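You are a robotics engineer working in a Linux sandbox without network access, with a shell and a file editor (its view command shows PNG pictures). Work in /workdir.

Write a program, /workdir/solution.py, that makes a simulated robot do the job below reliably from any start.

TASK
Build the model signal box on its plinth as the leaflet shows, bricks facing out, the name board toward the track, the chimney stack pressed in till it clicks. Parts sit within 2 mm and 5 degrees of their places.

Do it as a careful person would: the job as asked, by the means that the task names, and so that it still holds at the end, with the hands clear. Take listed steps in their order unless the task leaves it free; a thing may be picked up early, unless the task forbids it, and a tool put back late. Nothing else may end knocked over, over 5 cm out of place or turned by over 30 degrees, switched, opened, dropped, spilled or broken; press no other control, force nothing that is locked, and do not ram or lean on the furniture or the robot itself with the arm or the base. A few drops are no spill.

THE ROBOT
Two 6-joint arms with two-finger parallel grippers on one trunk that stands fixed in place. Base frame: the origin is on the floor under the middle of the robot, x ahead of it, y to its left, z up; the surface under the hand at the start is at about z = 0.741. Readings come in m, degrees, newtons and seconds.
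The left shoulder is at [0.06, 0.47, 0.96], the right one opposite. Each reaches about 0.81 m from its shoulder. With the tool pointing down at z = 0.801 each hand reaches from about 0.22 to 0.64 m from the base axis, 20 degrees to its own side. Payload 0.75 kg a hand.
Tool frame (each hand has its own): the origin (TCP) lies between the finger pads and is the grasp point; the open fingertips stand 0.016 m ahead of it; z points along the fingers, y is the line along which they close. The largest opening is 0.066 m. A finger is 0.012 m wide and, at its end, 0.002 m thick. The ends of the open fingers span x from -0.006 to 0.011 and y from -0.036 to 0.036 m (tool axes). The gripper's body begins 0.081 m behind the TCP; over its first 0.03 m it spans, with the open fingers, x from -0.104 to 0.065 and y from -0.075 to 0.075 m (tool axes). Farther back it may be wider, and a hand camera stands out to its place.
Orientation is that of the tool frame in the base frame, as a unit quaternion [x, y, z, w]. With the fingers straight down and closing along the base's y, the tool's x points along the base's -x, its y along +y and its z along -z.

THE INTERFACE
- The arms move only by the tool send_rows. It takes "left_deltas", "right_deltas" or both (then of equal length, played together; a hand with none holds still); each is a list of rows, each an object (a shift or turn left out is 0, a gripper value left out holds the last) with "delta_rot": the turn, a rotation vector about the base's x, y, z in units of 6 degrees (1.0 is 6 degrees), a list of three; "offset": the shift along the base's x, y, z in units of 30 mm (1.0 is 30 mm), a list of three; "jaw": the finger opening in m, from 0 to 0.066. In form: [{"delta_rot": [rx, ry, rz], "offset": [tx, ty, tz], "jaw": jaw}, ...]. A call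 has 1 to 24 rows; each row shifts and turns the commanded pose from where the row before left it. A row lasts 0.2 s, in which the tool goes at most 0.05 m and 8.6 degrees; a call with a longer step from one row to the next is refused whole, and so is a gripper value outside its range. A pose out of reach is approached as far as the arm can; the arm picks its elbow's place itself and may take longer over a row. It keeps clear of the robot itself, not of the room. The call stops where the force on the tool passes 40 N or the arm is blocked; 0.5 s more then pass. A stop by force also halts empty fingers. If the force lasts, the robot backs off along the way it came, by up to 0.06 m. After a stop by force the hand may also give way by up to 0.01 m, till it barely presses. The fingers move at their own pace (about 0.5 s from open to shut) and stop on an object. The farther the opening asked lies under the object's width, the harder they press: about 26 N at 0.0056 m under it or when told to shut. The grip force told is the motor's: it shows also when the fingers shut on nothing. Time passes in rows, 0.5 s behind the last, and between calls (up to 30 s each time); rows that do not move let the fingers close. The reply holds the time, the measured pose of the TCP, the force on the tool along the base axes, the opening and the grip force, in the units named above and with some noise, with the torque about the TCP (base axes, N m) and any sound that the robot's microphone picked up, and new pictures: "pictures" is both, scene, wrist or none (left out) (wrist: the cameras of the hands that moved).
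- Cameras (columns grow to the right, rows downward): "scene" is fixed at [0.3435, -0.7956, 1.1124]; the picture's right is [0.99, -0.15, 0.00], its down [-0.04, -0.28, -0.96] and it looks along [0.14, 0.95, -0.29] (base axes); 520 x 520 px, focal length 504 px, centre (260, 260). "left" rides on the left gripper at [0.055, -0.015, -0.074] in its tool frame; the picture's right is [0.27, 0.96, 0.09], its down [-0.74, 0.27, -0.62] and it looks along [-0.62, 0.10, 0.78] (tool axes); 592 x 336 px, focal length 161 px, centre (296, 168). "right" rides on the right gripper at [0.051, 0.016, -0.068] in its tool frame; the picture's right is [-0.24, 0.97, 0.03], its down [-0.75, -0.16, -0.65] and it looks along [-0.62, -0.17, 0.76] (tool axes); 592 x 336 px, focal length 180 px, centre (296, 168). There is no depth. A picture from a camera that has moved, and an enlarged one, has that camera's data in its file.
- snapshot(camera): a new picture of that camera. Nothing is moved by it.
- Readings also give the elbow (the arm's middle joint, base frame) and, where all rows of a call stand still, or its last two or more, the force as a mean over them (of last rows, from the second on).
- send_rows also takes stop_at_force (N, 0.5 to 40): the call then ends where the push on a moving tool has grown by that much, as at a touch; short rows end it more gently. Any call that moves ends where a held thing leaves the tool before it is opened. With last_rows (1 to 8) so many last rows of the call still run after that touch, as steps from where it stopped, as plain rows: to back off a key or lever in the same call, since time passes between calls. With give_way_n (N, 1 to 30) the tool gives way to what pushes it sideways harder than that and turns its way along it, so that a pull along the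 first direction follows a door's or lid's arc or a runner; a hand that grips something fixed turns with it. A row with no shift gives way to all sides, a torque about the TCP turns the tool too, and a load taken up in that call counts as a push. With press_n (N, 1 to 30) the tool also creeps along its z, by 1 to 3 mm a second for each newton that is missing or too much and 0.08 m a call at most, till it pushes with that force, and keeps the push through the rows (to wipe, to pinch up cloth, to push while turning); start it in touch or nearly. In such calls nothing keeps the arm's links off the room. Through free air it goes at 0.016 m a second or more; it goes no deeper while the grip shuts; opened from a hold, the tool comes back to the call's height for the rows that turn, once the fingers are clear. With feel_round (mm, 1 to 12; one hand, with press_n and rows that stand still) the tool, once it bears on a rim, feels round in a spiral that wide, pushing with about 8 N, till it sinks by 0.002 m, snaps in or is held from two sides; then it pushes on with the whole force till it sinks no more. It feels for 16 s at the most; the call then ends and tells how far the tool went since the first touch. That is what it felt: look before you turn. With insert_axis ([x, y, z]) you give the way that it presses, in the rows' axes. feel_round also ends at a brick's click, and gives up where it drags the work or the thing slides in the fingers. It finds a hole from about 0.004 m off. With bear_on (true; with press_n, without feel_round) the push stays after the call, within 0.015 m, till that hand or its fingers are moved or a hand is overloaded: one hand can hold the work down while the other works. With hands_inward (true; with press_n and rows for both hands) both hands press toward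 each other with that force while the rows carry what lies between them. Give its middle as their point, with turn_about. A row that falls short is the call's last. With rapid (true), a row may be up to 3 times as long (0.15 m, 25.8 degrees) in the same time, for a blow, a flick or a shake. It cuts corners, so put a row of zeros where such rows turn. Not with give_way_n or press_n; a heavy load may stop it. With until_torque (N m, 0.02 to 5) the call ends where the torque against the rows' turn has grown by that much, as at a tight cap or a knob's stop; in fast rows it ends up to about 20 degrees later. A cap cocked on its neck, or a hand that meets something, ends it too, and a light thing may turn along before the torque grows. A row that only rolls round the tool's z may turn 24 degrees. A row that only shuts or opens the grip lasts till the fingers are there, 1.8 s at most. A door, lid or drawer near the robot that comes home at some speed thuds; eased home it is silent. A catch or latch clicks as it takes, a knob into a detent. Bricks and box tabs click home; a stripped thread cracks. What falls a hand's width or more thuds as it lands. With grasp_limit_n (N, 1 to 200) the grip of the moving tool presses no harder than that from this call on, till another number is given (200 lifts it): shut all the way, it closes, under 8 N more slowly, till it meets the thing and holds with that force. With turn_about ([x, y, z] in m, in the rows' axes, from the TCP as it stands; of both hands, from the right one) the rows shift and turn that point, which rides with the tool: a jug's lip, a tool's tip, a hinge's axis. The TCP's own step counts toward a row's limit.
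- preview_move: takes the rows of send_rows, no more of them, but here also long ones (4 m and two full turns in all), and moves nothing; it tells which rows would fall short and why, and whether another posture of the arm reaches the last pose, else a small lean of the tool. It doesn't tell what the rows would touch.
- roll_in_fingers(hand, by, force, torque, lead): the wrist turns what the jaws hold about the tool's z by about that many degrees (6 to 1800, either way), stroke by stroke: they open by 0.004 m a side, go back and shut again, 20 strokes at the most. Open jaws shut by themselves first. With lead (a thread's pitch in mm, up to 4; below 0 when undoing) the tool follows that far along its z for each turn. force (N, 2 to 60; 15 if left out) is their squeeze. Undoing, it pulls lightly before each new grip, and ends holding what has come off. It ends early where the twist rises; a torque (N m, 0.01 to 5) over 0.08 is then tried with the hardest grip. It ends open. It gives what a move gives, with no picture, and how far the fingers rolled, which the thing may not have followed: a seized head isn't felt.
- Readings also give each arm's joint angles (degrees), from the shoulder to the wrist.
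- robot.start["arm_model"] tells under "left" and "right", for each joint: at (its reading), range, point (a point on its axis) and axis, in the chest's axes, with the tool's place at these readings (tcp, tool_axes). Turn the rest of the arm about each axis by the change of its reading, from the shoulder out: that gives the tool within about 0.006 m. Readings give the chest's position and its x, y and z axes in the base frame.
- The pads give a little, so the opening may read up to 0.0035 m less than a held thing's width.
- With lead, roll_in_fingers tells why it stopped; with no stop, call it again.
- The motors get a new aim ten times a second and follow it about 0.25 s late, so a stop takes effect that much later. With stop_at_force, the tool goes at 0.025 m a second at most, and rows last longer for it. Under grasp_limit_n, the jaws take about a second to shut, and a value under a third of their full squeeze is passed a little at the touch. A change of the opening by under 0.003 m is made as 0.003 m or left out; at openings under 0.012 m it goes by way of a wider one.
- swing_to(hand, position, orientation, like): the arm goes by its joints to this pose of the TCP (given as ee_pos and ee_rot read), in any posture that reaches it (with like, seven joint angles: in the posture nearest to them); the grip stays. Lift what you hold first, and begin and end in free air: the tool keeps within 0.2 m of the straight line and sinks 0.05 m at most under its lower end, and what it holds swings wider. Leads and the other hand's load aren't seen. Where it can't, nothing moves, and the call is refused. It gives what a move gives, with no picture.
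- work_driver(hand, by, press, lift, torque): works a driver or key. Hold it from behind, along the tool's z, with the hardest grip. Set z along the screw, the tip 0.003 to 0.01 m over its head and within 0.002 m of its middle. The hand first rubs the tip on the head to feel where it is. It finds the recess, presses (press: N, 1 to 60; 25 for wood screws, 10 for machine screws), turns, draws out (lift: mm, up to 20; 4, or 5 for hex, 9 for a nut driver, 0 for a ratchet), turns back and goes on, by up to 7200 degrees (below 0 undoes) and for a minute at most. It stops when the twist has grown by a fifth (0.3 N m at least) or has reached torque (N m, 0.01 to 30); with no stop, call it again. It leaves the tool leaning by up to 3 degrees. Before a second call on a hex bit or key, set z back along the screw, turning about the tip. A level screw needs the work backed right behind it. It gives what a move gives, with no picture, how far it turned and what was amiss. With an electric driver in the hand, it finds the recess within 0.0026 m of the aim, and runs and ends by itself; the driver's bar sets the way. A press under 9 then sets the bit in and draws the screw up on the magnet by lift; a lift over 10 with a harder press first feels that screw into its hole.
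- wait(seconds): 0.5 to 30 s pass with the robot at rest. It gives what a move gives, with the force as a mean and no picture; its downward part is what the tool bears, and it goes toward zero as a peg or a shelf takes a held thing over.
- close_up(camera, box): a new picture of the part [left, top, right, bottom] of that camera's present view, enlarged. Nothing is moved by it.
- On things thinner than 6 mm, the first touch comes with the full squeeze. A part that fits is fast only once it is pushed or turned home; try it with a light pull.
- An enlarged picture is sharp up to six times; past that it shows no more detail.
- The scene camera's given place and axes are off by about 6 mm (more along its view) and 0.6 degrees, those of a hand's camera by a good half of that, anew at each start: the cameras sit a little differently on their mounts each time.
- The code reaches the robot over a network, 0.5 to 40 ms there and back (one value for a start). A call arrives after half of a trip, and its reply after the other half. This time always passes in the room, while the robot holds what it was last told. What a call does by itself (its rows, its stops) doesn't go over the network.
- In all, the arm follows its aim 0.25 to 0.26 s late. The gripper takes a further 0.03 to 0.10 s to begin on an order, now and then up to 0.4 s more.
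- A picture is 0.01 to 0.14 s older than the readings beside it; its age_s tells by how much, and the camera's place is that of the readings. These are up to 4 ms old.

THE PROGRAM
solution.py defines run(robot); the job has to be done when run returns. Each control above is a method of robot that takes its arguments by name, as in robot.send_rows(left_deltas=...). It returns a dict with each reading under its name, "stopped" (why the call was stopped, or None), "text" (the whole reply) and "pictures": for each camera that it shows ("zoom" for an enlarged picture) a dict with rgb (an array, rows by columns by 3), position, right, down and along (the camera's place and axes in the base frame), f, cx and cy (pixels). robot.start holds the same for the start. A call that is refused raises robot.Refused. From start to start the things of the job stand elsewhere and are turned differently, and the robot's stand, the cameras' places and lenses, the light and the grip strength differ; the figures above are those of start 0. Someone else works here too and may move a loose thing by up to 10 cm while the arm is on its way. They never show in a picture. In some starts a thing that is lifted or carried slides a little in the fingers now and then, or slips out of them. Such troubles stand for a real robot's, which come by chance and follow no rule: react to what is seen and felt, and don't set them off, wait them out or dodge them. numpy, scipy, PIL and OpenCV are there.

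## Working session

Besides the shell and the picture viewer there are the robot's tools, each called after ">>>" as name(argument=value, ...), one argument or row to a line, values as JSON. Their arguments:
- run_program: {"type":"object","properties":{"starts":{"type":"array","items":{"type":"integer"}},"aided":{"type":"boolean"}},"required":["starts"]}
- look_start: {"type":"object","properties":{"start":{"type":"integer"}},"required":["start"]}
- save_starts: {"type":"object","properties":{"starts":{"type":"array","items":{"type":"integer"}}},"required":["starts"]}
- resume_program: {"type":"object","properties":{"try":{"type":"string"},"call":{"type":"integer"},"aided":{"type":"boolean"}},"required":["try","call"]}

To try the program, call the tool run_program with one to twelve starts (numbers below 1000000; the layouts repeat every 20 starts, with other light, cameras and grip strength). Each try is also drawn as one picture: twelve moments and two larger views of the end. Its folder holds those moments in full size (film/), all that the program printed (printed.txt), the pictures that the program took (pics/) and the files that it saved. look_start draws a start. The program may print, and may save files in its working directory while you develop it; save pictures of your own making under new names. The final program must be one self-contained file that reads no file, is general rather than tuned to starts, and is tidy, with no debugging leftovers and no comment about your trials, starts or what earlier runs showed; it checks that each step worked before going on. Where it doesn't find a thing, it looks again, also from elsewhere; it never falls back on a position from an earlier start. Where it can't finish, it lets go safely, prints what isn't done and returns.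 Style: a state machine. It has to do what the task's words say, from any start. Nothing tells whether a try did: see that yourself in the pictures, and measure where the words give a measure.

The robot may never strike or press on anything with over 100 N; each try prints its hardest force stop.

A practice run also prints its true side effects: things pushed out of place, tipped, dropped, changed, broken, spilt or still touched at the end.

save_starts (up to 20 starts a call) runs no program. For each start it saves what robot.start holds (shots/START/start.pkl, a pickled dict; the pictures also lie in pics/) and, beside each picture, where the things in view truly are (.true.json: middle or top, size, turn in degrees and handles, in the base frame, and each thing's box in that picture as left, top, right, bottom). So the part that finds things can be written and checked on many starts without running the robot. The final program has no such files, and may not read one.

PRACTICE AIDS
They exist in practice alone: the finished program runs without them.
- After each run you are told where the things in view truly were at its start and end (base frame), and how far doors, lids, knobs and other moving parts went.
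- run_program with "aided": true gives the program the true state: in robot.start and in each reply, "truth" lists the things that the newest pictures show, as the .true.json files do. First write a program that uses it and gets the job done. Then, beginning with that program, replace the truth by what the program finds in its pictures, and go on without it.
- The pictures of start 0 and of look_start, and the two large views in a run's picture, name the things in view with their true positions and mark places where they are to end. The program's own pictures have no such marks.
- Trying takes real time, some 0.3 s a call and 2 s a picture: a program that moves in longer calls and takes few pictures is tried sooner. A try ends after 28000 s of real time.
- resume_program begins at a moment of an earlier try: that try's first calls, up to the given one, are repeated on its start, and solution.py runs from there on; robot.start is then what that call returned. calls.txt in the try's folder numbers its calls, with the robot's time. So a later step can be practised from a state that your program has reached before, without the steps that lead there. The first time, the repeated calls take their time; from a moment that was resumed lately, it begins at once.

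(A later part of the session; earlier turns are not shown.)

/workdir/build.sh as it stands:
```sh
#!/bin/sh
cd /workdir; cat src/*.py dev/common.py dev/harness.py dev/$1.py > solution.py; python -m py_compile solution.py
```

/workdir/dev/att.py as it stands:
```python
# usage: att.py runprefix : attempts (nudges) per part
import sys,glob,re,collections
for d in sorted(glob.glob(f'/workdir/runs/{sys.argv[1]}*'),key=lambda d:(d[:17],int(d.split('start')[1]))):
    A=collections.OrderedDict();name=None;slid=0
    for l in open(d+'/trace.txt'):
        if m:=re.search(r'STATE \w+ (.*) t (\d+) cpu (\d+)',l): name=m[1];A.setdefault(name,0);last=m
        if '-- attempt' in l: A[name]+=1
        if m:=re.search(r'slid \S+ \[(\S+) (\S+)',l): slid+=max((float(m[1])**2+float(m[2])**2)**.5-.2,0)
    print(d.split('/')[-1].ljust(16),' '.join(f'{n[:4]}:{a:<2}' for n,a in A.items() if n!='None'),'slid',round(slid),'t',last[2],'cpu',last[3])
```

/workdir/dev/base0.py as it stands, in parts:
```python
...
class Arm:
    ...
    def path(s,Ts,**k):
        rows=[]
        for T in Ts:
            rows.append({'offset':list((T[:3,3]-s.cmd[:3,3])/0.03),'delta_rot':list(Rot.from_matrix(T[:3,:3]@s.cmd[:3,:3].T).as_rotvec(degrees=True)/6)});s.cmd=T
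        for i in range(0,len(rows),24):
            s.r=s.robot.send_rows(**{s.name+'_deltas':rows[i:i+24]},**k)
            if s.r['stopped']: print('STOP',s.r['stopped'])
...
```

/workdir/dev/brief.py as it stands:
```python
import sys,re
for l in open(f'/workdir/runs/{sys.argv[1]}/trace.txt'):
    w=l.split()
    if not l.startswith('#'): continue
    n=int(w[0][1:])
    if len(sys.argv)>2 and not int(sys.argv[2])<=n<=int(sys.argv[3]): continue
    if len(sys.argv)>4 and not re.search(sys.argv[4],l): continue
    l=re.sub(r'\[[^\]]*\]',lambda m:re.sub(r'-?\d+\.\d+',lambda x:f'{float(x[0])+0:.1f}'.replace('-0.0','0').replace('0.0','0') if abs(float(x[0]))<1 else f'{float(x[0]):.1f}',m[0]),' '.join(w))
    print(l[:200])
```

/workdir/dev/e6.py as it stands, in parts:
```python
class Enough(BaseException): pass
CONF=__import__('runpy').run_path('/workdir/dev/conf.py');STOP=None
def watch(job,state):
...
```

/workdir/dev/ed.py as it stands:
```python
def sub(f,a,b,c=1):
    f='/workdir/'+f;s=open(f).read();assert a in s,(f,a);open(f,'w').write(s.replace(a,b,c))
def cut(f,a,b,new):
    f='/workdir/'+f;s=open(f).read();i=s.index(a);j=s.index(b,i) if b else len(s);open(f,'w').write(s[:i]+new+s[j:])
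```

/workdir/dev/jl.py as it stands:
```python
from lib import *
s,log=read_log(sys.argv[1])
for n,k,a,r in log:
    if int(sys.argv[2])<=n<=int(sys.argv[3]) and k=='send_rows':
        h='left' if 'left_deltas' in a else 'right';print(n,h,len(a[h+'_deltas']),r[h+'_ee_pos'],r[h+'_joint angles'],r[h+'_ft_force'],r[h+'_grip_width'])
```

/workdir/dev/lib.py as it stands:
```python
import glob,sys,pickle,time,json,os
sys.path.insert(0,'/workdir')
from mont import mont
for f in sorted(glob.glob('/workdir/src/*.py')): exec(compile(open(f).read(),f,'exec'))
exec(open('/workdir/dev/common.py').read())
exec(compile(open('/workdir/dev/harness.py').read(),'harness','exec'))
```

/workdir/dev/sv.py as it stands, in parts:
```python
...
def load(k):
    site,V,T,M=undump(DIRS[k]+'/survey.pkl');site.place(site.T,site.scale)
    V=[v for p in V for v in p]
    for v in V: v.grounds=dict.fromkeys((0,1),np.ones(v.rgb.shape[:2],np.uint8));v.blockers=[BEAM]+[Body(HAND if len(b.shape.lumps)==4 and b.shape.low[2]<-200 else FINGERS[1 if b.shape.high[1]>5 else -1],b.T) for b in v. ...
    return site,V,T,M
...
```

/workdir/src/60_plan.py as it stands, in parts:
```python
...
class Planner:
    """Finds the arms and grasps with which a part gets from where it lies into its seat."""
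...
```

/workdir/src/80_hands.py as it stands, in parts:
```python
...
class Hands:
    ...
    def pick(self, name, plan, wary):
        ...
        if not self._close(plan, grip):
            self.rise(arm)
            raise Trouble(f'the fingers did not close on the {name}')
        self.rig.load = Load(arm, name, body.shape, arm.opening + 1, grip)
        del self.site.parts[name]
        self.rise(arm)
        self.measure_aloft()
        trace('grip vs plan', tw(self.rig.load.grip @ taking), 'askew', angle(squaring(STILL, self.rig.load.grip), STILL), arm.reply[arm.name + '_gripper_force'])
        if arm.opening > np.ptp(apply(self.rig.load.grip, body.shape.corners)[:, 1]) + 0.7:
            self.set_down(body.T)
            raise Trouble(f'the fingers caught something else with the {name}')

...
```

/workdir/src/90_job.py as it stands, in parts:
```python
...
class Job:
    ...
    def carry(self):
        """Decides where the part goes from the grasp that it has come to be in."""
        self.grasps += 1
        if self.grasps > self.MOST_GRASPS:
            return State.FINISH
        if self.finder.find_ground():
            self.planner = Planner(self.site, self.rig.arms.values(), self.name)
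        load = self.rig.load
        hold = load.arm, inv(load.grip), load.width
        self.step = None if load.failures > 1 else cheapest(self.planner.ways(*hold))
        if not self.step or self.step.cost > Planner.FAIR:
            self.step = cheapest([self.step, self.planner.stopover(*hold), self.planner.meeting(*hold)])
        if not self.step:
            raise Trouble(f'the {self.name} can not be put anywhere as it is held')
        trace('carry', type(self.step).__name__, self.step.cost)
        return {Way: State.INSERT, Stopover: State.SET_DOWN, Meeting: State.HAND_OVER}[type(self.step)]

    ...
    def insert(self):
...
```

```bash
cd /workdir && sed -n '/^class Shape/,/def scaled/p' src/10_geometry.py | head -50; python dev/jl.py 029_start35 484 488 | cut -c1-200; python dev/brief.py 029_start30 1190 1505 "=====|light|closed|grip|TROUBLE|inspect|attempt|carry|SEEN|press|SEATED|measure" | cut -c1-150 | head -90
```

```text
class Shape:
    """A union of solids, with the edges and surface points that can show in a picture."""

    def __init__(self, solids, spacing):
        self.solids = solids
        runs = [run for solid in solids for edge in solid.edges() for run in self._runs(solid, *edge)]
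        self.ends, self.inward, self.normals, self.sides = (np.array(c) for c in zip(*runs))
        surface = [np.concatenate(c) for c in zip(*(self._surface(s, spacing) for s in solids))]
        mixed = np.argsort(np.arange(len(surface[0])) * 0.618034 % 1)
        self.points, self.facing, self.materials = (c[mixed] for c in surface)
        bulk = [s for s in solids if not s.trim]
        self.hulls = [s.planes for s in bulk]
        self.lumps = [s.corners for s in bulk]
        self.coats = [(s.material, s.corners) for s in solids]
        corners = np.concatenate(self.lumps)
        self.corners = corners[ConvexHull(corners).vertices]
        self.low, self.high = corners.min(0), corners.max(0)
        self.middle = (self.low + self.high) / 2
        self.radius = np.linalg.norm(self.high - self.low) / 2

    def scaled(self, factor):
484 left 1 [0.3195, 0.2821, 0.8114] [36.6, 13.4, 0.0, 125.8, -1.6, 41.7, 126.7] [1.8, -1.0, -6.8] 0.0041
485 left 8 [0.3192, 0.2819, 0.837] [36.7, 9.4, 0.0, 124.9, -1.5, 46.4, 127.0] [-0.9, 0.3, -8.6] 0.0041
486 left 7 [0.3205, 0.2826, 0.8823] [36.6, 3.5, 0.0, 121.9, -1.7, 55.1, 127.0] [0.6, -0.6, -8.5] 0.0041
#1196 inspect chimney chimney 1.56 [-0.6 -0.3 -0.3 -0.5 1.0 -0.2]
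#1196 ===== chimney right 14.65 lean 36.19 cant 10.01 [0 1.6 14.7]
#1210 light 13.00 4.20
#1211 closed 11.80 11.10
#1215 measure 0.72 [0.7 0.8] 0.44 [-3.0 -3.3 -1.1 0.2 -3.1 -2.9]
#1215 grip vs plan [-7.3 -1.2 1.9 -23.2 1.2 -18.9] askew 13.13 26.60
#1217 carry Way 1.68
#1221 -- attempt 0 (1, 1) 0.00 4
#1226 measure 0.80 [0.7 0.8 0.9] 0.41 [-0.1 -0.2 0.8 -0.2 -0.8 -0.2]
#1226 SEEN [19.0 -8.2 5.5 0.4] togo [1.5 2.6] depths [-11.9 -13.4 -12.9 -14.5] Fz 4.60
#1237 measure 0.59 [0.6 0.7 0.5] 0.24 [-1.5 -2.3 0.5 1.8 -0.8 -6.5]
#1237 SEEN [6.9 -13.8 4.6 2.5] togo [-0.7 1.7] depths [0.7 -1.9 -0.2 -2.9] Fz 6.30
#1246 measure 0.64 [0.5 0.8 0.6] 0.34 [1.1 1.0 -0.2 0.1 -0.5 0.9]
#1246 SEEN [8.8 -1.7 9.1 0.7] togo [-1.0 -1.2] depths [-1.9 -2.2 -3.6 -4.0] Fz 3.60
#1247 -- attempt 1 (1, 1) 0.00 4
#1252 measure 0.73 [0.6 0.7 0.9] 0.36 [-0.6 -0.2 -0.1 0.6 -1.6 0.7]
#1252 SEEN [13.1 -7.8 9.5 0.2] togo [4.1 -0.8] depths [-5.6 -7.1 -7.4 -8.9] Fz 4.90
#1263 measure 0.83 [0.7 0.9 0.9] 0.33 [-0.9 -1.4 -0.3 0.5 0.2 -2.2]
#1263 SEEN [4.4 -10.4 8.6 1.4] togo [1.2 0.6] depths [3.3 1.3 1.6 -0.4] Fz 2.00
#1269 measure 0.68 [0.5 0.8 0.8] 0.32 [0.1 -0.1 0 0.7 -0.8 -0.8]
#1269 SEEN [4.7 -8.8 9.0 0.7] togo [0.1 0] depths [2.8 1.1 1.1 -0.6] Fz 3.30
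#1273 measure 0.68 [0.6 0.7 0.8] 0.32 [-0.2 -0.6 0.3 0.8 -1.0 -0.8]
#1273 SEEN [7.1 -0.5 9.6 0.9] togo [-0.6 -0.7] depths [-0.3 -0.4 -2.2 -2.2] Fz 1.90
#1274 -- attempt 2 (-1, 1) 0.00 4
#1279 measure 0.83 [0.8 0.9 0.7] 0.40 [-0.7 -0.5 0.1 -0.1 -0.9 -1.3]
#1279 SEEN [13.6 -12.4 -6.8 -2.4] togo [2.7 1.2] depths [-5.9 -8.3 -7.3 -9.6] Fz 3.70
#1288 measure 0.68 [0.7 0.7 0] 0.24 [0.4 0.8 -0.2 0.5 -0.8 1.7]
#1288 SEEN [6.3 -5.8 -7.1 -0.2] togo [-0.3 -0.6] depths [0.7 -0.4 -0.7 -1.8] Fz 4.10
#1295 measure 0.77 [0.8 0.7 0] 0.21 [-0.5 0.3 -0.1 -0.7 -0.3 2.6]
#1295 SEEN [5.7 -4.8 -7.8 -0.3] togo [-0.3 -1.0] depths [1.3 0.4 -0.2 -1.1] Fz 3.50
#1303 measure 0.67 [0.6 0.7 0] 0.28 [-1.1 -1.9 -1.1 -0.2 0.3 -2.5]
#1303 SEEN [1.2 -9.0 -8.5 -1.4] togo [0.5 -0.5] depths [6.3 4.6 4.7 3.0] Fz 3.30
#1308 measure 0.57 [0.5 0.7 0] 0.18 [-0.1 0.3 -1.0 -0.2 -0.4 0.6]
#1308 SEEN [5.3 1.0 -9.0 0.2] togo [3.0 0.3] depths [1.3 1.5 -0.4 -0.2] Fz -2.80
#1310 -- attempt 3 (-1, 1) 0.00 4
#1315 measure 0.54 [0.6 0.7 0.1] 0.13 [-1.1 -2.0 0.1 -0.8 -0.3 1.4]
#1315 SEEN [15.5 -7.0 -8.4 -0.5] togo [3.0 -0.9] depths [-8.2 -9.5 -9.8 -11.1] Fz 4.70
#1325 measure 0.61 [0.6 0.7 0.3] 0.29 [-0.3 -0.6 -1.1 2.3 -0.7 -2.8]
#1325 SEEN [7.3 -11.1 -5.7 -0.5] togo [-1.5 -0.9] depths [0.1 -2.0 -1.0 -3.1] Fz 4.70
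#1326 -- attempt 4 (1, -1) 0.00 4
#1332 measure 0.54 [0.5 0.8 0.1] 0.21 [0.4 -0.8 -0.1 0.8 -0.6 0.6]
#1332 SEEN [17.6 8.6 9.0 -0.2] togo [2.9 2.9] depths [-10.1 -11.8 -11.8 -13.5] Fz 3.90
#1345 measure 0.58 [0.5 0.5 0.8] 0.25 [0 -1.4 -1.9 0.6 -0.2 2.4]
#1345 SEEN [5.6 10.4 7.3 -0.1] togo [1.6 1.4] depths [1.9 -0.1 0.5 -1.5] Fz 4.80
#1351 measure 0.68 [0.6 0.7 0.8] 0.28 [0.5 0.3 -0.1 0.7 -0.9 -0.6]
#1351 SEEN [3.3 7.0 8.9 -0.7] togo [-0.1 0.1] depths [4.0 2.7 2.3 0.9] Fz 4.50
#1356 measure 0.58 [0.5 0.5 0.7] 0.28 [-0.4 0.2 0.2 0 0.3 0.8]
#1356 SEEN [5.5 3.8 -6.7 0.1] togo [-0.6 0.8] depths [0 -0.7 1.3 0.6] Fz 2.10
#1358 -- attempt 5 (1, -1) 0.00 4
#1363 measure 0.63 [0.5 0.7 0.8] 0.30 [0.3 0.4 0.2 0.1 -0.2 0.4]
#1363 SEEN [17.5 8.1 8.2 -0.6] togo [0.9 1.7] depths [-10.1 -11.6 -11.7 -13.2] Fz 3.30
#1374 measure 0.59 [0.5 0.7 0.7] 0.33 [0.4 0.1 0.1 -0.7 0 2.3]
#1374 SEEN [7.4 10.3 7.4 -1.4] togo [-0.8 0.5] depths [0.1 -1.8 -1.3 -3.3] Fz 5.70
#1375 TROUBLE the chimney does not go in
#1380 measure 0.50 [0.5 0.6] 0.09 [-0.2 -0.5 -0.2 -2.0 -2.5 -0.9]
#1382 carry Way 1.07
#1387 -- attempt 0 (-1, 1) 0.00 4
#1392 measure 0.55 [0.5 0.5 0.7] 0.27 [-1.8 -2.8 -0.3 -1.3 -0.5 -4.9]
#1392 SEEN [14.9 -12.8 -8.3 -2.1] togo [2.8 2.8] depths [-7.1 -9.5 -8.7 -11.1] Fz 5.70
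#1402 measure 0.50 [0.3 0.8 0.5] 0.26 [-1.3 -0.5 0.5 0.4 0.5 -2.9]
#1402 TROUBLE it is not clear how the chimney lies in the fingers
#1407 measure 0.64 [0.6 0.7] 0.06 [-0.4 -0.4 2.0 4.7 -4.8 0.2]
#1409 carry Stopover 5.86
#1417 measure 0.72 [0.7 0] 0.17 [-0.1 -0.1 0.8 1.8 -1.3 0.1]
#1430 inspect chimney chimney 1.53 [1.5 0.1 -0.5 -1.0 -1.0 -179.7]
#1430 ===== chimney right 0.34 lean 6.92 cant 0.68 [-0.8 0 9.8]
#1441 light 10.70 12.90
#1442 closed 10.70 11.10
#1446 measure 0.75 [0.7 0.8] 0.22 [0.6 0.1 0.8 0.1 -1.0 2.2]
#1446 grip vs plan [0.2 0.2 -1.8 0.4 2.1 0.6] askew 0.74 28.50
#1448 carry Way 0.19
#1452 -- attempt 0 (1, 1) 0.00 3
#1457 measure 0.71 [0.7 0.4 0.8] 0.31 [-0.5 0.3 -0.2 1.1 -0.1 -2.9]
#1457 SEEN [22.0 -11.7 9.5 0.4] togo [0.8 0.9] depths [-14.2 -16.4 -16.0 -18.2] Fz 2.30
#1467 measure 0.60 [0.7 0.5 0.3] 0.09 [0.5 0.2 0.1 -0.1 -0.1 2.0]
#1467 SEEN [-2.3 -6.5 8.3 0.7] togo [2.7 0.7] depths [9.6 8.4 8.0 6.7] Fz -1.80
#1472 measure 0.78 [0.8 0.5 0.7] 0.05 [-0.1 0.5 0.1 0.2 0.1 -1.9]
#1472 SEEN [2.8 -1.1 -0.6 -0.2] togo [-0.1 1.1] depths [3.0 2.8 3.1 2.9] Fz -2.30
#1487 SEATED chimney 0.77 0.53 [-0.1 0 1.2 0.3 0.6 -2.3]
#1493 press 4 [412.2 -61.0 915.8] [8.8 7.7 10.4] 1
#1500 SEATED chimney 0.76 0.57 [-0.2 -0.1 0 0 0.8 -2.4]
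```

```bash
cd /workdir && python dev/brief.py 029_start34 740 830 "=====|light|closed|grip|TROUBLE|inspect|attempt|carry|refine|seek" | cut -c1-150; python dev/brief.py 029_start34 1365 1613 "=====|light|closed|grip|TROUBLE|inspect|attempt|carry|refine|seek|lower 0" | cut -c1-150; python dev/att.py 029
```

```text
#749 inspect floor floor 2.09 [0.4 0.4 -0.1 -0.1 -0.1 -0.1]
#749 ===== floor left 2.85 lean 22.60 cant 0.08 [-12.3 0 2.8]
#755 refine floor 0.91 0.79 [0.7 0 0.2 0.3 -0.3 0.1]
#758 refine floor 0.13 -0.29 [-0.3 -0.8 0.1 -0.1 0.1 0]
#758 TROUBLE the floor is no longer where it was
#781 inspect floor floor 1.18 [17.2 -10.8 0 -0.1 0.3 -0.1]
#781 ===== floor left 3.30 lean 22.56 cant 0.10 [-12.3 0 2.4]
#787 refine floor 0.77 0.60 [7.7 1.4 0 0.3 -0.2 0.1]
#790 refine floor 0.86 0.84 [3.1 0.1 0 -0.1 -0.1 0.1]
#795 light 46.70 4.70
#796 closed 45.80 46.68
#800 grip vs plan [-1.9 0 1.2 0.8 -0.5 -0.8] askew 1.12 30.40
#802 carry Way 2.01
#807 -- attempt 0 (-1, -1) 0.00 4
#1375 inspect roof roof 2.19 [3.1 1.7 -0.2 0 -0.1 -0.1]
#1375 ===== roof right 1.57 lean 14.84 cant 0.29 [-1.6 0 2.0]
#1379 refine roof 0.94 0.90 [0.2 -0.2 -0.1 0.1 0.2 0]
#1382 refine roof 0.94 0.85 [0 0 0 0 0 0]
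#1386 lower 0 [0.2 0.8 1.5 0.2 0 0.1] 3.90
#1387 light 54.40 2.50
#1388 closed 53.80 54.46
#1389 TROUBLE the right arm stopped: stopped in row 7 (right hand): the held thing left the tool; the commanded pose is now the measured one
#1406 seek roof roof 2.19 2.19 [199.0 49.2 0.3]
#1412 inspect roof roof 2.22 [0.3 -0.1 0.3 0.1 -0.1 0]
#1412 ===== roof right 1.59 lean 14.88 cant 0.19 [-1.6 0 2.0]
#1416 refine roof 0.96 0.92 [0.6 -0.1 -0.3 0.1 0.1 0.1]
#1419 refine roof 0.93 0.88 [-0.2 0 0.3 -0.1 0.1 0]
#1423 lower 0 [1.8 0.6 2.7 0 -0.5 0.1] 3.90
#1424 light 54.40 4.20
#1425 closed 53.80 54.46
#1429 grip vs plan [-1.6 0 1.6 0 0.1 0.2] askew 0.16 30.60
#1431 carry Way 1.17
#1434 -- attempt 0 (-1, -1) 0.00 4
#1490 inspect chimney chimney 1.49 [0.3 0.2 3.0 2.2 -2.8 179.2]
#1490 ===== chimney left 15.40 lean 39.37 cant 0.20 [0 1.6 17.8]
#1496 refine chimney 0.91 0.55 [0.2 -1.2 0.6 -0.1 0.3 -0.6]
#1499 refine chimney 0.90 0.59 [-0.3 0.5 0.3 0.1 -0.1 0.1]
#1503 lower 0 [-1.2 1.0 -1.4 0.3 0.4 0.1] 6.40
#1504 light 13.40 3.50
#1505 closed 12.50 11.67
#1509 grip vs plan [-0.4 0.2 -1.6 -14.4 -0.4 -17.6] askew 2.25 33.20
#1511 carry Stopover 12.53
#1519 lower 0 [0.1 0.3 0.8 0.1 -0.2 0.1] 8.00
#1532 inspect chimney chimney 1.52 [0.3 0.4 -1.4 0.2 -0.1 179.8]
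#1532 ===== chimney left 3.52 lean 27.28 cant 0.27 [0 -2.9 14.6]
#1538 refine chimney 0.64 0.41 [0.5 0.6 0.5 1.3 -0.4 0]
#1541 refine chimney 0.70 0.49 [0.3 0.3 0.4 -0.3 -0.6 0.1]
#1545 lower 0 [0.4 -0.8 0 0 -0.1 0.3] 4.60
#1546 light 13.40 3.90
#1547 closed 12.50 11.67
#1551 grip vs plan [-0.2 -0.2 1.4 0.5 0.6 0.6] askew 0.80 32.80
#1553 carry Way 2.16
#1558 -- attempt 0 (1, 1) 0.00 3
029_start30      flue:1  two-:1  one-:2  door:2  floo:1  stai:1  desk:1  stov:1  leve:1  cabi:2  roof:1  chim:8  slid 18 t 4550 cpu 792
029_start31      flue:1  two-:1  one-:1  door:1  floo:1  stai:1  desk:1  stov:1  leve:1  cabi:1  roof:1  chim:1  slid 8 t 2743 cpu 466
029_start33      flue:1  two-:2  one-:1  door:2  floo:1  stai:4  desk:1  stov:1  leve:1  cabi:1  roof:1  chim:1  slid 5 t 3129 cpu 509
029_start34      flue:2  two-:2  one-:4  door:1  floo:1  stai:1  desk:1  stov:6  leve:1  cabi:1  roof:1  chim:1  slid 10 t 4350 cpu 748
029_start35      flue:1  two-:1  one-:1  door:1  floo:1  stai:1  desk:1  stov:1  leve:1  cabi:1  roof:1  chim:1  slid 17 t 3100 cpu 521
029_start36      flue:1  two-:1  one-:1  door:1  floo:1  stai:1  desk:1  stov:1  leve:1  cabi:1  roof:1  chim:1  slid 10 t 2880 cpu 490
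```

```bash
cd /workdir && cat > /tmp/e.py <<'EOF'
import sys; sys.path.insert(0,'/workdir/dev')
from ed import *
sub('src/80_hands.py','body.shape.corners)[:, 1]) + 0.7','body.shape.points)[:, 1]) + 0.7')
EOF
python /tmp/e.py; n=$(grep "===== stove" runs/029_start34/trace.txt | sed 's/#\([0-9]*\).*/\1/'); python dev/brief.py 029_start34 $n $((n+150)) "=====|grip|attempt|SEEN|measure|slid " | cut -c1-175 | sed 's/plays.*//' | head -60
```

```text
#1013 ===== stove right 1.61 lean 22.40 cant -0.05 [2.3 0 12.0]
#1029 measure 0.78 [0.8 0.8] 0.54 [0 0.1 1.0 1.1 -0.6 -0.2]
#1029 grip vs plan [-0.5 -0.2 -0.8 1.3 -0.3 0.9] askew 1.62 32.90
#1036 -- attempt 0 (1, 1) 0.00 3
#1041 slid 0.82 [-0.5 -0.1 0] 0.79 [-0.2 -0.1 0.3] 0.83 [0 0.1 -0.2] 0.84 [0.1 -1.0 0.8] 
#1041 measure 0.74 [0.7 0.8 0.6] 0.56 [0.2 0.1 -0.1 0.2 -0.4 0.2]
#1041 SEEN [20.4 -7.6 8.3 0.5] togo [1.6 2.0] depths [-12.8 -14.5 -14.7 -16.3] Fz 3.90
#1052 slid 0.80 [-0.3 -0.1 0] 0.77 [-0.2 0 -0.2] 0.79 [0 0.1 -0.1] 0.84 [-0.1 -0.1 -0.1] 
#1052 measure 0.64 [0.6 0.6 0.8] 0.64 [-0.2 0.1 0.1 -0.4 0 -1.3]
#1052 SEEN [5.8 -9.3 7.9 0.7] togo [1.3 1.0] depths [1.9 -0.1 0.2 -1.8] Fz 2.50
#1059 slid 0.81 [-0.3 -0.2 0] 0.79 [0.1 -0.1 -0.1] 0.80 [-0.1 0 -0.1] 0.84 [-0.1 0 0] 
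#1059 measure 0.67 [0.6 0.7 0.6] 0.60 [0.2 0.1 0 0 -0.5 0.4]
#1059 SEEN [7.0 -7.4 8.4 0.4] togo [1.0 -0.9] depths [0.6 -1.0 -1.3 -2.9] Fz -1.30
#1060 -- attempt 1 (1, 1) 0.00 3
#1065 slid 0.81 [-0.4 -0.2 0] 0.77 [0.1 -0.2 0] 0.80 [-0.1 0.1 -0.1] 0.85 [0 0 0] 
#1065 measure 0.63 [0.6 0.7 0.4] 0.55 [0 -0.2 0 0.1 0 1.1]
#1065 SEEN [13.9 -7.4 8.1 0.5] togo [2.5 2.8] depths [-6.4 -8.0 -8.2 -9.8] Fz 2.20
#1078 slid 0.82 [-0.3 -0.1 0] 0.79 [0.2 0 0] 0.82 [0 0.1 -0.1] 0.84 [0.1 0.1 -0.1] 
#1078 measure 0.61 [0.6 0.6 0.6] 0.61 [0 -0.1 0 -0.1 0 0]
#1078 SEEN [5.9 -7.7 7.9 1.7] togo [1.4 -0.3] depths [1.7 0 -0.1 -1.8] Fz -1.60
#1083 slid 0.81 [-0.2 -0.1 0] 0.79 [-0.1 0 0.1] 0.81 [0 0 -0.1] 0.83 [0 -0.1 0.1] 
#1083 measure 0.67 [0.7 0.6 0.7] 0.58 [0 0.2 -0.2 0.6 -0.3 -0.4]
#1083 SEEN [7.5 -8.0 8.9 0.2] togo [1.6 -2.0] depths [0.2 -1.5 -1.7 -3.5] Fz 0.90
#1084 -- attempt 2 (1, -1) 0.00 3
#1090 slid 0.84 [-0.2 -0.1 0] 0.95 [-0.3 0 -0.4] 0.82 [0 0 -0.1] 0.82 [0.1 0 -0.1] 
#1090 measure 0.68 [0.7 0.7 0.6] 0.54 [0.1 0.2 0.3 -1.1 -0.3 -0.7]
#1090 SEEN [19.5 7.6 7.0 -1.5] togo [0.8 3.0] depths [-12.1 -13.7 -13.6 -15.3] Fz 3.70
#1101 slid 0.83 [-0.2 0.7 0] 0.93 [0.1 -0.2 -0.2] 0.81 [0.7 0.3 0.1] 0.83 [0.5 0.2 0.4] 
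#1101 measure 0.68 [0.8 0.6 0.6] 0.51 [-0.4 -0.9 -0.1 -0.1 -0.3 0.4]
#1101 SEEN [5.7 8.2 7.9 -1.3] togo [0.3 0.7] depths [1.9 0.2 0.2 -1.6] Fz 3.50
#1108 slid 0.83 [-0.1 0.6 0.1] 0.92 [-0.2 0.3 -0.2] 0.80 [0.5 0.2 0] 0.83 [-0.1 -0.1 -0.2] 
#1108 measure 0.67 [0.7 0.6 0.5] 0.53 [0.2 0.5 -0.1 0.5 -0.5 0.1]
#1108 SEEN [5.7 8.6 9.1 0] togo [0.9 0.7] depths [2.1 0.2 0.1 -1.8] Fz -0.40
#1115 slid 0.84 [-0.2 0.3 0] 0.94 [-0.3 0 -0.3] 0.81 [0.3 0.1 -0.1] 0.83 [-0.2 0.1 -0.1] 
#1115 measure 0.69 [0.7 0.5 0.7] 0.55 [-0.1 -0.2 0.1 -0.9 -0.2 0.1]
#1115 SEEN [5.8 8.4 7.7 -0.9] togo [0.1 0.6] depths [1.8 0 0.1 -1.7] Fz -1.20
#1116 -- attempt 3 (1, -1) 0.00 3
#1121 slid 0.83 [-0.2 0 0] 0.94 [0 -0.2 -0.1] 0.81 [0.1 0.1 -0.1] 0.83 [-0.2 -0.1 -0.1] 
#1121 measure 0.70 [0.7 0.7 0.7] 0.55 [0.4 0.6 0.2 -1.0 -0.6 0.3]
#1121 SEEN [18.6 8.3 7.7 -1.4] togo [2.4 1.8] depths [-11.0 -12.8 -12.7 -14.5] Fz 4.60
#1132 slid 0.83 [-0.2 -0.1 0] 0.97 [0 0.1 0.2] 0.80 [0 0 -0.1] 0.81 [-0.1 0.1 0] 
#1132 measure 0.71 [0.8 0.6 0.5] 0.56 [-0.1 0 -0.1 0.8 -0.6 -0.3]
#1132 SEEN [6.4 8.2 9.3 -0.8] togo [0.2 0.4] depths [1.3 -0.5 -0.7 -2.5] Fz -5.30
#1139 slid 0.84 [-0.1 0 0] 0.94 [0.1 0.1 -0.1] 0.80 [0 0 0] 0.85 [0 -0.1 0.1] 
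#1139 measure 0.65 [0.7 0.6 0.5] 0.53 [-0.1 -0.4 0 -0.5 -0.2 0.4]
#1139 SEEN [5.3 9.2 8.0 -1.0] togo [0.7 0.7] depths [2.4 0.4 0.7 -1.3] Fz 3.90
#1146 slid 0.82 [-0.1 0 0] 0.95 [-0.2 0 0] 0.80 [0 0 -0.1] 0.81 [0 0.1 -0.1] 
#1146 measure 0.70 [0.7 0.6 0.6] 0.57 [-0.1 0 0 0 -0.5 0.1]
#1146 SEEN [5.6 8.7 8.7 -1.0] togo [0.5 0.5] depths [2.1 0.2 0.2 -1.7] Fz -3.90
#1147 -- attempt 4 (-1, -1) 0.00 3
#1152 slid 0.84 [-0.1 0.1 0] 0.93 [-0.2 -0.3 0.5] 0.82 [0.1 0 -0.1] 0.83 [0.1 0 0] 
#1152 measure 0.79 [0.8 0.7 0.7] 0.54 [-0.4 -0.5 0 -0.1 -0.9 -0.9]
#1152 SEEN [17.6 7.5 -8.0 -0.4] togo [1.9 2.1] depths [-10.0 -11.7 -11.8 -13.4] Fz 1.70
```

```bash
cd /workdir && cat > /tmp/e.py <<'EOF'
import sys; sys.path.insert(0,'/workdir/dev')
from ed import *
sub('src/90_job.py','''        if not self.step or self.step.cost > Planner.FAIR:
''','''        if self.step and load.askew:
            self.step.cost += Planner.FAIR
        if not self.step or self.step.cost > Planner.FAIR:
''')
EOF
python /tmp/e.py; grep -n "shape.points)\[:, 1\]" src/80_hands.py; ./build.sh e6; python dev/brief.py 029_start30 528 590 "=====|refine|TROUBLE|inspect|seek" | cut -c1-150; python dev/att.py 02
```

```text
84:        if arm.opening > np.ptp(apply(self.rig.load.grip, body.shape.points)[:, 1]) + 0.7:
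#532 inspect door wall door wall 1.47 [-3.1 0.8 -0.3 0.2 0.1 -0.3]
#532 ===== door wall left 2.51 lean 22.89 cant 0.68 [-2.3 0 33.3]
#538 refine door wall 0.53 0.28 [0.2 -0.3 0.2 1.9 0.5 0.7]
#541 refine door wall 0.49 0.17 [-0.1 0.3 0 1.1 -0.1 -0.5]
#541 TROUBLE the door wall is no longer where it was
#565 inspect door wall door wall 1.47 [1.9 -0.1 0.1 0.3 -3.2 -0.2]
#565 ===== door wall left 2.50 lean 22.76 cant 0.62 [-2.3 0 33.3]
#571 refine door wall 0.51 0.28 [0.4 -0.2 0.1 1.7 0.7 0.6]
#574 refine door wall 0.38 0.20 [-0.1 0.2 0.3 1.4 -0.4 -1.3]Traceback (most recent call last):
  File "/workdir/dev/att.py", line 9, in <module>
    print(d.split('/')[-1].ljust(16),' '.join(f'{n[:4]}:{a:<2}' for n,a in A.items() if n!='None'),'slid',round(slid),'t',last[2],'cpu',last[3])
                                                                                                                          ^^^^
NameError: name 'last' is not defined. Did you mean: 'list'?
```

>>> run_program(
  starts=[38,39,47,45,44,42],
)

```text
start 38: the program ran to its end; ended at 3226 s after 1638 calls; force stops 0; side effects: none; picture: runs/030_start38/film.png
truly, at the start (base frame, m): two-window wall middle [0.474, 0.316, 0.774], turned -97.0 degrees; flue wall middle [0.408, 0.324, 0.774], turned -97.0 degrees; door wall middle [0.341, 0.369, 0.774], turned -97.0 degrees; one-window wall middle [0.345, 0.296, 0.774], turned -102.0 degrees; socketed floor middle [0.479, 0.178, 0.759], turned -9.0 degrees; lever frame middle [0.332, -0.075, 0.768], turned 89.0 degrees; model stove middle [0.369, -0.152, 0.77], turned -69.0 degrees; model desk middle [0.196, -0.124, 0.753], turned -151.0 degrees; glazed cabin middle [0.433, -0.089, 0.775], turned 135.0 degrees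; slate roof middle [0.457, 0.05, 0.767], turned -81.0 degrees; green stair unit middle [0.416, -0.172, 0.779], turned 176.0 degrees; brick chimney stack middle [0.414, 0.501, 0.748], turned 137.0 degrees; signal box plinth middle [0.341, 0.113, 0.781], turned -97.0 degrees; signal box kit board middle [0.381, 0.108, 0.751], turned -97.0 degrees; blue plug middle [0.5, 0.514, 0.748], turned 83.0 degrees; red plug middle [0.575, 0.505, 0.748], turned 83.0 degrees
truly, at the end (base frame, m): two-window wall middle [0.339, 0.132, 0.787], turned -97.0 degrees; flue wall middle [0.376, 0.127, 0.787], turned 83.0 degrees; door wall middle [0.363, 0.173, 0.787], turned 173.0 degrees; one-window wall middle [0.352, 0.086, 0.787], turned -7.0 degrees; socketed floor middle [0.356, 0.13, 0.811], turned -97.0 degrees; lever frame middle [0.348, 0.136, 0.829], turned -97.0 degrees; model stove middle [0.368, 0.158, 0.831], turned -96.0 degrees; glazed cabin middle [0.357, 0.129, 0.836], turned -97.0 degrees; slate roof middle [0.357, 0.129, 0.869], turned -97.0 degrees; brick chimney stack middle [0.37, 0.157, 0.894], turned 82.0 degrees; green t-shirt middle [0.461, -0.414, 0.773], its own corners (two of the hem, then the upper outer ends) [[0.54, -0.419, 0.743], [0.468, -0.419, 0.743], [0.424, -0.311, 0.743], [0.507, -0.497, 0.743]], the middle of its top edge [0.381, -0.382, 0.747], 20% lying open
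PICK: the door wall has slipped out of the fingers
PICK: the fingers did not close on the desk
PICK: the fingers did not close on the desk
PICK: the fingers did not close on the desk
PICK: the fingers did not close on the desk
PICK: the right arm did not get where it was sent
PICK: the fingers did not close on the desk
INSERT: the right arm stopped: stopped in row 5 (right hand): the held thing left the tool; the commanded pose is now the measured one
INSERT: the left arm stopped: stopped in row 7 (left hand): the held thing left the tool; the commanded pose is now the measured one
The signal box is built.

start 39: the program ran to its end; ended at 2354 s after 1211 calls; force stops 0; side effects: none; picture: runs/030_start39/film.png
truly, at the start (base frame, m): two-window wall middle [0.508, 0.189, 0.781], turned -82.0 degrees; flue wall middle [0.424, 0.208, 0.781], turned -90.0 degrees; door wall middle [0.351, 0.245, 0.781], turned -90.0 degrees; one-window wall middle [0.366, 0.162, 0.781], turned -88.0 degrees; socketed floor middle [0.549, 0.17, 0.767], turned -81.0 degrees; lever frame middle [0.397, -0.273, 0.775], turned -143.0 degrees; model stove middle [0.369, -0.186, 0.778], turned 107.0 degrees; model desk middle [0.268, -0.344, 0.761], turned 41.0 degrees; glazed cabin middle [0.505, -0.134, 0.782], turned -56.0 degrees; slate roof middle [0.423, -0.182, 0.774], turned -115.0 degrees; green stair unit middle [0.471, -0.267, 0.786], turned 150.0 degrees; brick chimney stack middle [0.609, -0.194, 0.755], turned -96.0 degrees; signal box plinth middle [0.383, -0.01, 0.788], turned -90.0 degrees; signal box kit board middle [0.423, -0.01, 0.758], turned -90.0 degrees; blue plug middle [0.492, 0.407, 0.755], turned 90.0 degrees; red plug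 middle [0.568, 0.407, 0.755], turned 90.0 degrees
truly, at the end (base frame, m): two-window wall middle [0.374, 0.008, 0.794], turned -90.0 degrees; flue wall middle [0.41, 0.008, 0.794], turned 90.0 degrees; door wall middle [0.392, 0.052, 0.794], turned 180.0 degrees; one-window wall middle [0.392, -0.036, 0.794], turned 0.0 degrees; socketed floor middle [0.392, 0.008, 0.819], turned -90.0 degrees; lever frame middle [0.383, 0.013, 0.837], turned -90.0 degrees; model stove middle [0.4, 0.038, 0.839], turned -90.0 degrees; model desk middle [0.401, -0.005, 0.832], turned -90.0 degrees; glazed cabin middle [0.392, 0.008, 0.844], turned -90.0 degrees; slate roof middle [0.393, 0.009, 0.877], turned -90.0 degrees; green stair unit middle [0.391, -0.064, 0.794], turned -90.0 degrees; brick chimney stack middle [0.402, 0.038, 0.902], turned -88.0 degrees
The signal box is built.

start 47: the program ran to its end; ended at 2214 s after 1089 calls; force stops 0; side effects: none; picture: runs/030_start47/film.png
truly, at the start (base frame, m): two-window wall middle [0.548, 0.179, 0.784], turned -91.0 degrees; flue wall middle [0.498, 0.177, 0.784], turned -95.0 degrees; door wall middle [0.424, 0.223, 0.784], turned -95.0 degrees; one-window wall middle [0.402, 0.144, 0.784], turned -107.0 degrees; socketed floor middle [0.565, -0.098, 0.768], turned 121.0 degrees; lever frame middle [0.306, -0.343, 0.777], turned 165.0 degrees; model stove middle [0.356, -0.267, 0.78], turned -118.0 degrees; model desk middle [0.439, -0.344, 0.772], turned -130.0 degrees; glazed cabin middle [0.562, -0.245, 0.785], turned 92.0 degrees; slate roof middle [0.439, -0.239, 0.776], turned 123.0 degrees; green stair unit middle [0.508, -0.337, 0.789], turned 6.0 degrees; brick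 chimney stack middle [0.652, 0.189, 0.756], turned -34.0 degrees; signal box plinth middle [0.432, -0.05, 0.791], turned -95.0 degrees; signal box kit board middle [0.474, -0.054, 0.759], turned -95.0 degrees; blue plug middle [0.582, 0.355, 0.756], turned 85.0 degrees
truly, at the end (base frame, m): two-window wall middle [0.398, -0.028, 0.776], turned -97.0 degrees; flue wall middle [0.47, -0.034, 0.797], turned 84.0 degrees; door wall middle [0.455, 0.015, 0.797], turned 174.0 degrees; one-window wall middle [0.445, -0.078, 0.797], turned -6.0 degrees; socketed floor middle [0.343, -0.199, 0.768], turned 111.0 degrees; lever frame middle [0.306, -0.342, 0.777], turned 166.0 degrees; model stove middle [0.356, -0.267, 0.78], turned -118.0 degrees; model desk middle [0.439, -0.344, 0.772], turned -130.0 degrees; glazed cabin middle [0.562, -0.245, 0.785], turned 92.0 degrees; slate roof middle [0.439, -0.239, 0.776], turned 123.0 degrees; green stair unit middle [0.508, -0.337, 0.789], turned 6.0 degrees; brick chimney stack middle [0.652, 0.189, 0.756], turned -34.0 degrees
INSERT: the plinth is not to be seen clearly
INSERT: the plinth is not to be seen clearly
INSERT: the plinth is not to be seen clearly
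INSERT: the plinth is not to be seen clearly
INSERT: the plinth is not to be seen clearly
INSERT: the plinth is not to be seen clearly
INSERT: the plinth is not to be seen clearly
INSERT: the plinth is not to be seen clearly
Not done: floor, stairs, desk, stove, lever frame, cabin, roof, chimney

start 45: the program ran to its end; ended at 2673 s after 1377 calls; force stops 0; side effects: none; picture: runs/030_start45/film.png
truly, at the start (base frame, m): two-window wall middle [0.524, 0.175, 0.782], turned -102.0 degrees; flue wall middle [0.474, 0.194, 0.782], turned -90.0 degrees; door wall middle [0.4, 0.233, 0.782], turned -90.0 degrees; one-window wall middle [0.399, 0.156, 0.782], turned -90.0 degrees; socketed floor middle [0.588, -0.007, 0.767], turned 84.0 degrees; lever frame middle [0.31, -0.018, 0.765], turned 77.0 degrees; model stove middle [0.344, -0.267, 0.778], turned 135.0 degrees; model desk middle [0.356, -0.156, 0.771], turned -13.0 degrees; glazed cabin middle [0.574, -0.234, 0.783], turned -49.0 degrees; slate roof middle [0.448, -0.256, 0.775], turned 10.0 degrees; green stair unit middle [0.544, -0.317, 0.787], turned 126.0 degrees; brick chimney stack middle [0.452, 0.234, 0.766], turned 9.0 degrees; signal box plinth middle [0.429, -0.032, 0.789], turned -90.0 degrees; signal box kit board middle [0.47, -0.032, 0.758], turned -90.0 degrees; blue plug middle [0.544, 0.384, 0.755], turned 90.0 degrees
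truly, at the end (base frame, m): two-window wall middle [0.428, -0.013, 0.795], turned -92.0 degrees; flue wall middle [0.466, -0.014, 0.795], turned 88.0 degrees; door wall middle [0.448, 0.033, 0.795], turned 178.0 degrees; one-window wall middle [0.444, -0.059, 0.795], turned -2.0 degrees; socketed floor middle [0.447, -0.014, 0.821], turned -92.0 degrees; lever frame middle [0.438, -0.007, 0.839], turned -92.0 degrees; model stove middle [0.457, 0.017, 0.842], turned -2.0 degrees; model desk middle [0.455, -0.027, 0.835], turned -92.0 degrees; glazed cabin middle [0.447, -0.014, 0.847], turned -93.0 degrees; slate roof middle [0.447, -0.014, 0.881], turned -93.0 degrees; green stair unit middle [0.444, -0.088, 0.795], turned -92.0 degrees; brick chimney stack middle [0.458, 0.016, 0.907], turned 87.0 degrees
The signal box is built.

start 44: the program ran to its end; ended at 3042 s after 1459 calls; force stops 0; side effects: none; picture: runs/030_start44/film.png
truly, at the start (base frame, m): two-window wall middle [0.562, 0.221, 0.778], turned -93.0 degrees; flue wall middle [0.491, 0.224, 0.778], turned -93.0 degrees; door wall middle [0.416, 0.267, 0.778], turned -93.0 degrees; one-window wall middle [0.412, 0.188, 0.778], turned -93.0 degrees; socketed floor middle [0.622, 0.081, 0.762], turned -163.0 degrees; lever frame middle [0.31, -0.241, 0.768], turned -180.0 degrees; model stove middle [0.569, -0.264, 0.774], turned 176.0 degrees; model desk middle [0.304, -0.182, 0.756], turned 151.0 degrees; glazed cabin middle [0.589, -0.18, 0.779], turned -91.0 degrees; slate roof middle [0.442, -0.285, 0.771], turned 83.0 degrees; green stair unit middle [0.527, -0.288, 0.783], turned -168.0 degrees; brick chimney stack middle [0.339, 0.227, 0.757],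 turned 177.0 degrees; signal box plinth middle [0.436, -0.005, 0.785], turned -93.0 degrees; signal box kit board middle [0.478, -0.007, 0.754], turned -93.0 degrees; blue plug middle [0.568, 0.406, 0.75], turned 87.0 degrees
truly, at the end (base frame, m): two-window wall middle [0.432, 0.017, 0.792], turned -94.0 degrees; flue wall middle [0.47, 0.014, 0.792], turned 86.0 degrees; door wall middle [0.453, 0.063, 0.792], turned 177.0 degrees; one-window wall middle [0.448, -0.031, 0.792], turned -4.0 degrees; socketed floor middle [0.45, 0.016, 0.818], turned -94.0 degrees; lever frame middle [0.441, 0.022, 0.837], turned -93.0 degrees; model stove middle [0.461, 0.047, 0.839], turned 176.0 degrees; model desk middle [0.459, 0.001, 0.832], turned 86.0 degrees; glazed cabin middle [0.451, 0.016, 0.844], turned -94.0 degrees; slate roof middle [0.451, 0.016, 0.879], turned -94.0 degrees; green stair unit middle [0.446, -0.061, 0.791], turned -93.0 degrees; brick chimney stack middle [0.462, 0.047, 0.906], turned 175.0 degrees
INSPECT: the chimney is not where it was
The signal box is built.

start 42: the program ran to its end; ended at 2578 s after 1317 calls; force stops 0; side effects: none; picture: runs/030_start42/film.png
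truly, at the start (base frame, m): two-window wall middle [0.528, 0.212, 0.767], turned -97.0 degrees; flue wall middle [0.461, 0.219, 0.767], turned -97.0 degrees; door wall middle [0.403, 0.253, 0.767], turned -89.0 degrees; one-window wall middle [0.383, 0.19, 0.767], turned -97.0 degrees; socketed floor middle [0.512, -0.023, 0.752], turned 69.0 degrees; lever frame middle [0.57, 0.089, 0.761], turned 43.0 degrees; model stove middle [0.267, -0.034, 0.74], turned 167.0 degrees; model desk middle [0.279, 0.03, 0.74], turned -140.0 degrees; glazed cabin middle [0.517, -0.174, 0.768], turned -143.0 degrees; slate roof middle [0.399, -0.185, 0.76], turned -68.0 degrees; green stair unit middle [0.463, -0.255, 0.772], turned 77.0 degrees; brick chimney stack middle [0.608, 0.149, 0.74], turned 58.0 degrees; signal box plinth middle [0.393, 0.004, 0.774], turned -97.0 degrees; signal box kit board middle [0.433, -0.001, 0.743], turned -97.0 degrees; blue plug middle [0.551, 0.406, 0.74], turned 83.0 degrees
truly, at the end (base frame, m): two-window wall middle [0.393, 0.028, 0.78], turned -96.0 degrees; flue wall middle [0.43, 0.024, 0.78], turned 84.0 degrees; door wall middle [0.416, 0.071, 0.78], turned 174.0 degrees; one-window wall middle [0.406, -0.019, 0.78], turned -6.0 degrees; socketed floor middle [0.411, 0.027, 0.805], turned -96.0 degrees; lever frame middle [0.402, 0.034, 0.823], turned -96.0 degrees; model stove middle [0.422, 0.056, 0.826], turned -96.0 degrees; model desk middle [0.418, 0.013, 0.818], turned 84.0 degrees; glazed cabin middle [0.411, 0.026, 0.83], turned -96.0 degrees; slate roof middle [0.411, 0.026, 0.864], turned -96.0 degrees; green stair unit middle [0.403, -0.046, 0.779], turned -96.0 degrees; brick chimney stack middle [0.424,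 0.055, 0.889], turned 173.0 degrees
The signal box is built.
```

```bash
cd /workdir; n=$(grep "===== two-w" runs/030_start47/trace.txt | head -1| sed 's/#\([0-9]*\).*/\1/'); python dev/brief.py 030_start47 $n $((n+190)) "=====|grip|attempt|SEEN|measure|slid |SEATED|anew|slide" | cut -c1-175 | sed 's/plays.*//' | head -50; grep SEATED runs/030_start47/trace.txt
```

```text
#323 ===== two-window wall left 1.55 lean 14.94 cant -0.62 [1.6 0 30.6]
#341 measure 0.73 [0.5 0.8] 0.14 [2.8 -5.1 -0.5 0 -0.3 0.6]
#341 grip vs plan [5.1 -2.9 2.6 0.5 0.9 0.4] askew 0.62 33.00
#342 slide 9 0.67 [0.2 0 0]
#343 slide 48 0.91 [0 0 0]
#346 -- attempt 0 (-1, -1) 0.00 2
#351 slide 48 0.85 [0.1 0 0]
#351 slid 0.87 [0.1 0 0] 0.93 [-0.6 0.1 -0.4] 0.86 [0 -0.1 0] 0.87 [0.6 -1.2 -1.0] 
#351 measure 0.66 [0.5 0.6 0.8] 0.37 [-6.1 -3.1 0 -0.2 0.9 -2.2]
#351 SEEN [52.5 8.3 0.5 1.5] togo [-7.5 -0.4] depths [-5.4 -5.9 -4.8 -5.2] Fz 2.60
#364 slide 48 0.85 [-0.4 -0.1 0]
#364 slid 0.87 [0 0.1 0] 0.91 [-0.1 -0.3 -0.2] 0.84 [0.1 0 0] 0.87 [0.2 0.1 0] 
#364 measure 0.62 [0.4 0.6 0.7] 0.38 [-0.6 -0.4 0 0.2 -0.1 0.1]
#364 SEEN [44.2 9.4 -2.5 0.1] togo [1.5 -1.4] depths [5.2 4.6 1.3 0.8] Fz -4.10
#369 slide 48 0.85 [-0.1 -0.2 0]
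#369 slid 0.85 [0.2 0.2 0] 0.81 [0 0 -0.1] 0.85 [0.2 0 0.1] 0.87 [0 -0.1 0] 
#369 measure 0.65 [0.5 0.6 0.7] 0.38 [-0.5 0.5 -0.3 -0.2 -0.3 0.8]
#369 SEEN [43.6 0.2 -1.3 -0.3] togo [1.7 0.1] depths [4.6 4.6 2.6 2.5] Fz 0.30
#373 slide 48 0.85 [-0.1 -0.2 0]
#373 slid 0.85 [0.2 0.2 0] 0.80 [0 0.2 0.1] 0.85 [0.1 -0.1 0.1] 0.86 [0 0 0.1] 
#373 measure 0.66 [0.5 0.6 0.7] 0.38 [0.1 0 0 0.1 0 0]
#373 SEEN [44.2 0.2 -0.3 -0.1] togo [1.4 -0.3] depths [3.2 3.2 2.7 2.7] Fz 2.20
#377 slide 48 0.84 [-0.2 -0.2 0]
#377 slid 0.85 [0.1 0.2 0] 0.79 [0 0.1 0] 0.85 [0.2 -0.1 0] 0.87 [0 0.1 0] 
#377 measure 0.67 [0.5 0.7 0.7] 0.43 [0.2 0 0 -0.2 0 0]
#377 SEEN [44.3 0.1 -0.2 -0.3] togo [1.4 1.4] depths [3.0 3.0 2.7 2.7] Fz 8.30
#379 -- attempt 1 (-1, -1) 0.00 2
#384 slide 48 0.85 [-0.1 -0.2 0]
#384 slid 0.87 [0.1 0 0] 0.92 [0.2 0 -0.1] 0.85 [0 0 0] 0.86 [-0.1 0 0] 
#384 measure 0.70 [0.5 0.7 0.8] 0.35 [0.7 -0.1 0.1 2.7 0.5 -1.3]
#384 SEEN [61.9 11.6 -0.8 1.6] togo [1.0 2.8] depths [-13.7 -14.3 -15.2 -15.9] Fz 4.70
#395 slide 48 0.84 [-0.2 -0.1 0]
#395 slid 0.85 [-0.1 0.1 0] 0.84 [-0.2 0.1 0.1] 0.84 [0.1 0 0] 0.86 [0 0.1 0.1] 
#395 measure 0.66 [0.6 0.6 0.8] 0.38 [-0.4 0.2 0 -0.3 -0.8 0.2]
#395 SEEN [47.4 9.5 -2.6 -0.8] togo [0.7 -0.3] depths [2.0 1.4 -1.9 -2.5] Fz 6.80
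#400 slide 48 0.86 [-0.1 -0.1 0]
#400 slid 0.87 [0 0.1 0] 0.89 [0 0 -0.1] 0.86 [0.1 0 0] 0.86 [0 0 -0.1] 
#400 measure 0.70 [0.6 0.6 0.8] 0.40 [-0.3 -0.3 -0.1 0.1 0.1 0.4]
#400 SEEN [43.5 9.2 -2.6 0.8] togo [1.2 -1.8] depths [6.0 5.5 1.9 1.4] Fz 3.00
#405 slide 48 0.85 [0 0 0]
#405 slid 0.86 [0 0.1 0] 0.86 [-0.3 0.1 0] 0.85 [0.1 0 0] 0.87 [0 0 0] 
#405 measure 0.65 [0.4 0.6 0.7] 0.38 [-0.1 0.4 -0.1 -2.1 0.3 0.7]
#405 SEEN [38.9 -2.3 -0.9 -0.4] togo [1.4 -4.2] depths [8.9 9.1 7.5 7.6] Fz -0.60
#409 slide 48 0.85 [0 -0.1 0]
#409 slid 0.85 [0 -0.1 0] 0.79 [0.1 0.1 0.1] 0.85 [-0.1 0 0] 0.88 [-0.1 0 0] 
#409 measure 0.66 [0.5 0.6 0.8] 0.39 [0 -0.2 0 -0.2 -0.2 0]
#409 SEEN [33.0 -0.5 0.1 -0.7] togo [2.1 -3.6] depths [14.0 14.0 14.2 14.2] Fz -3.50
#417 slide 48 0.85 [0.4 0.9 0.3]
#417 slid 0.86 [-0.3 -0.1 0] 0.87 [-0.2 0.1 -0.1] 0.85 [0 0 -0.1] 0.87 [0 0.2 0] 
#417 measure 0.65 [0.7 0.6 0.7] 0.44 [0.7 -0.1 0.1 -0.5 -0.2 0.1]
#298 SEATED flue wall 0.91 0.43 [-0.11 0.44 0.02 0.77 0.05 0.08]
#424 SEATED two-window wall 0.51 0.16 [0.57 -0.26 -0.08 0.73 -0.57 1.12]
#543 SEATED one-window wall 0.79 0.46 [-0.27 0.54 -0.00 0.28 -0.13 0.22]
#663 SEATED door wall 0.82 0.61 [-0.33 0.82 0.03 0.80 0.16 0.19]
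```

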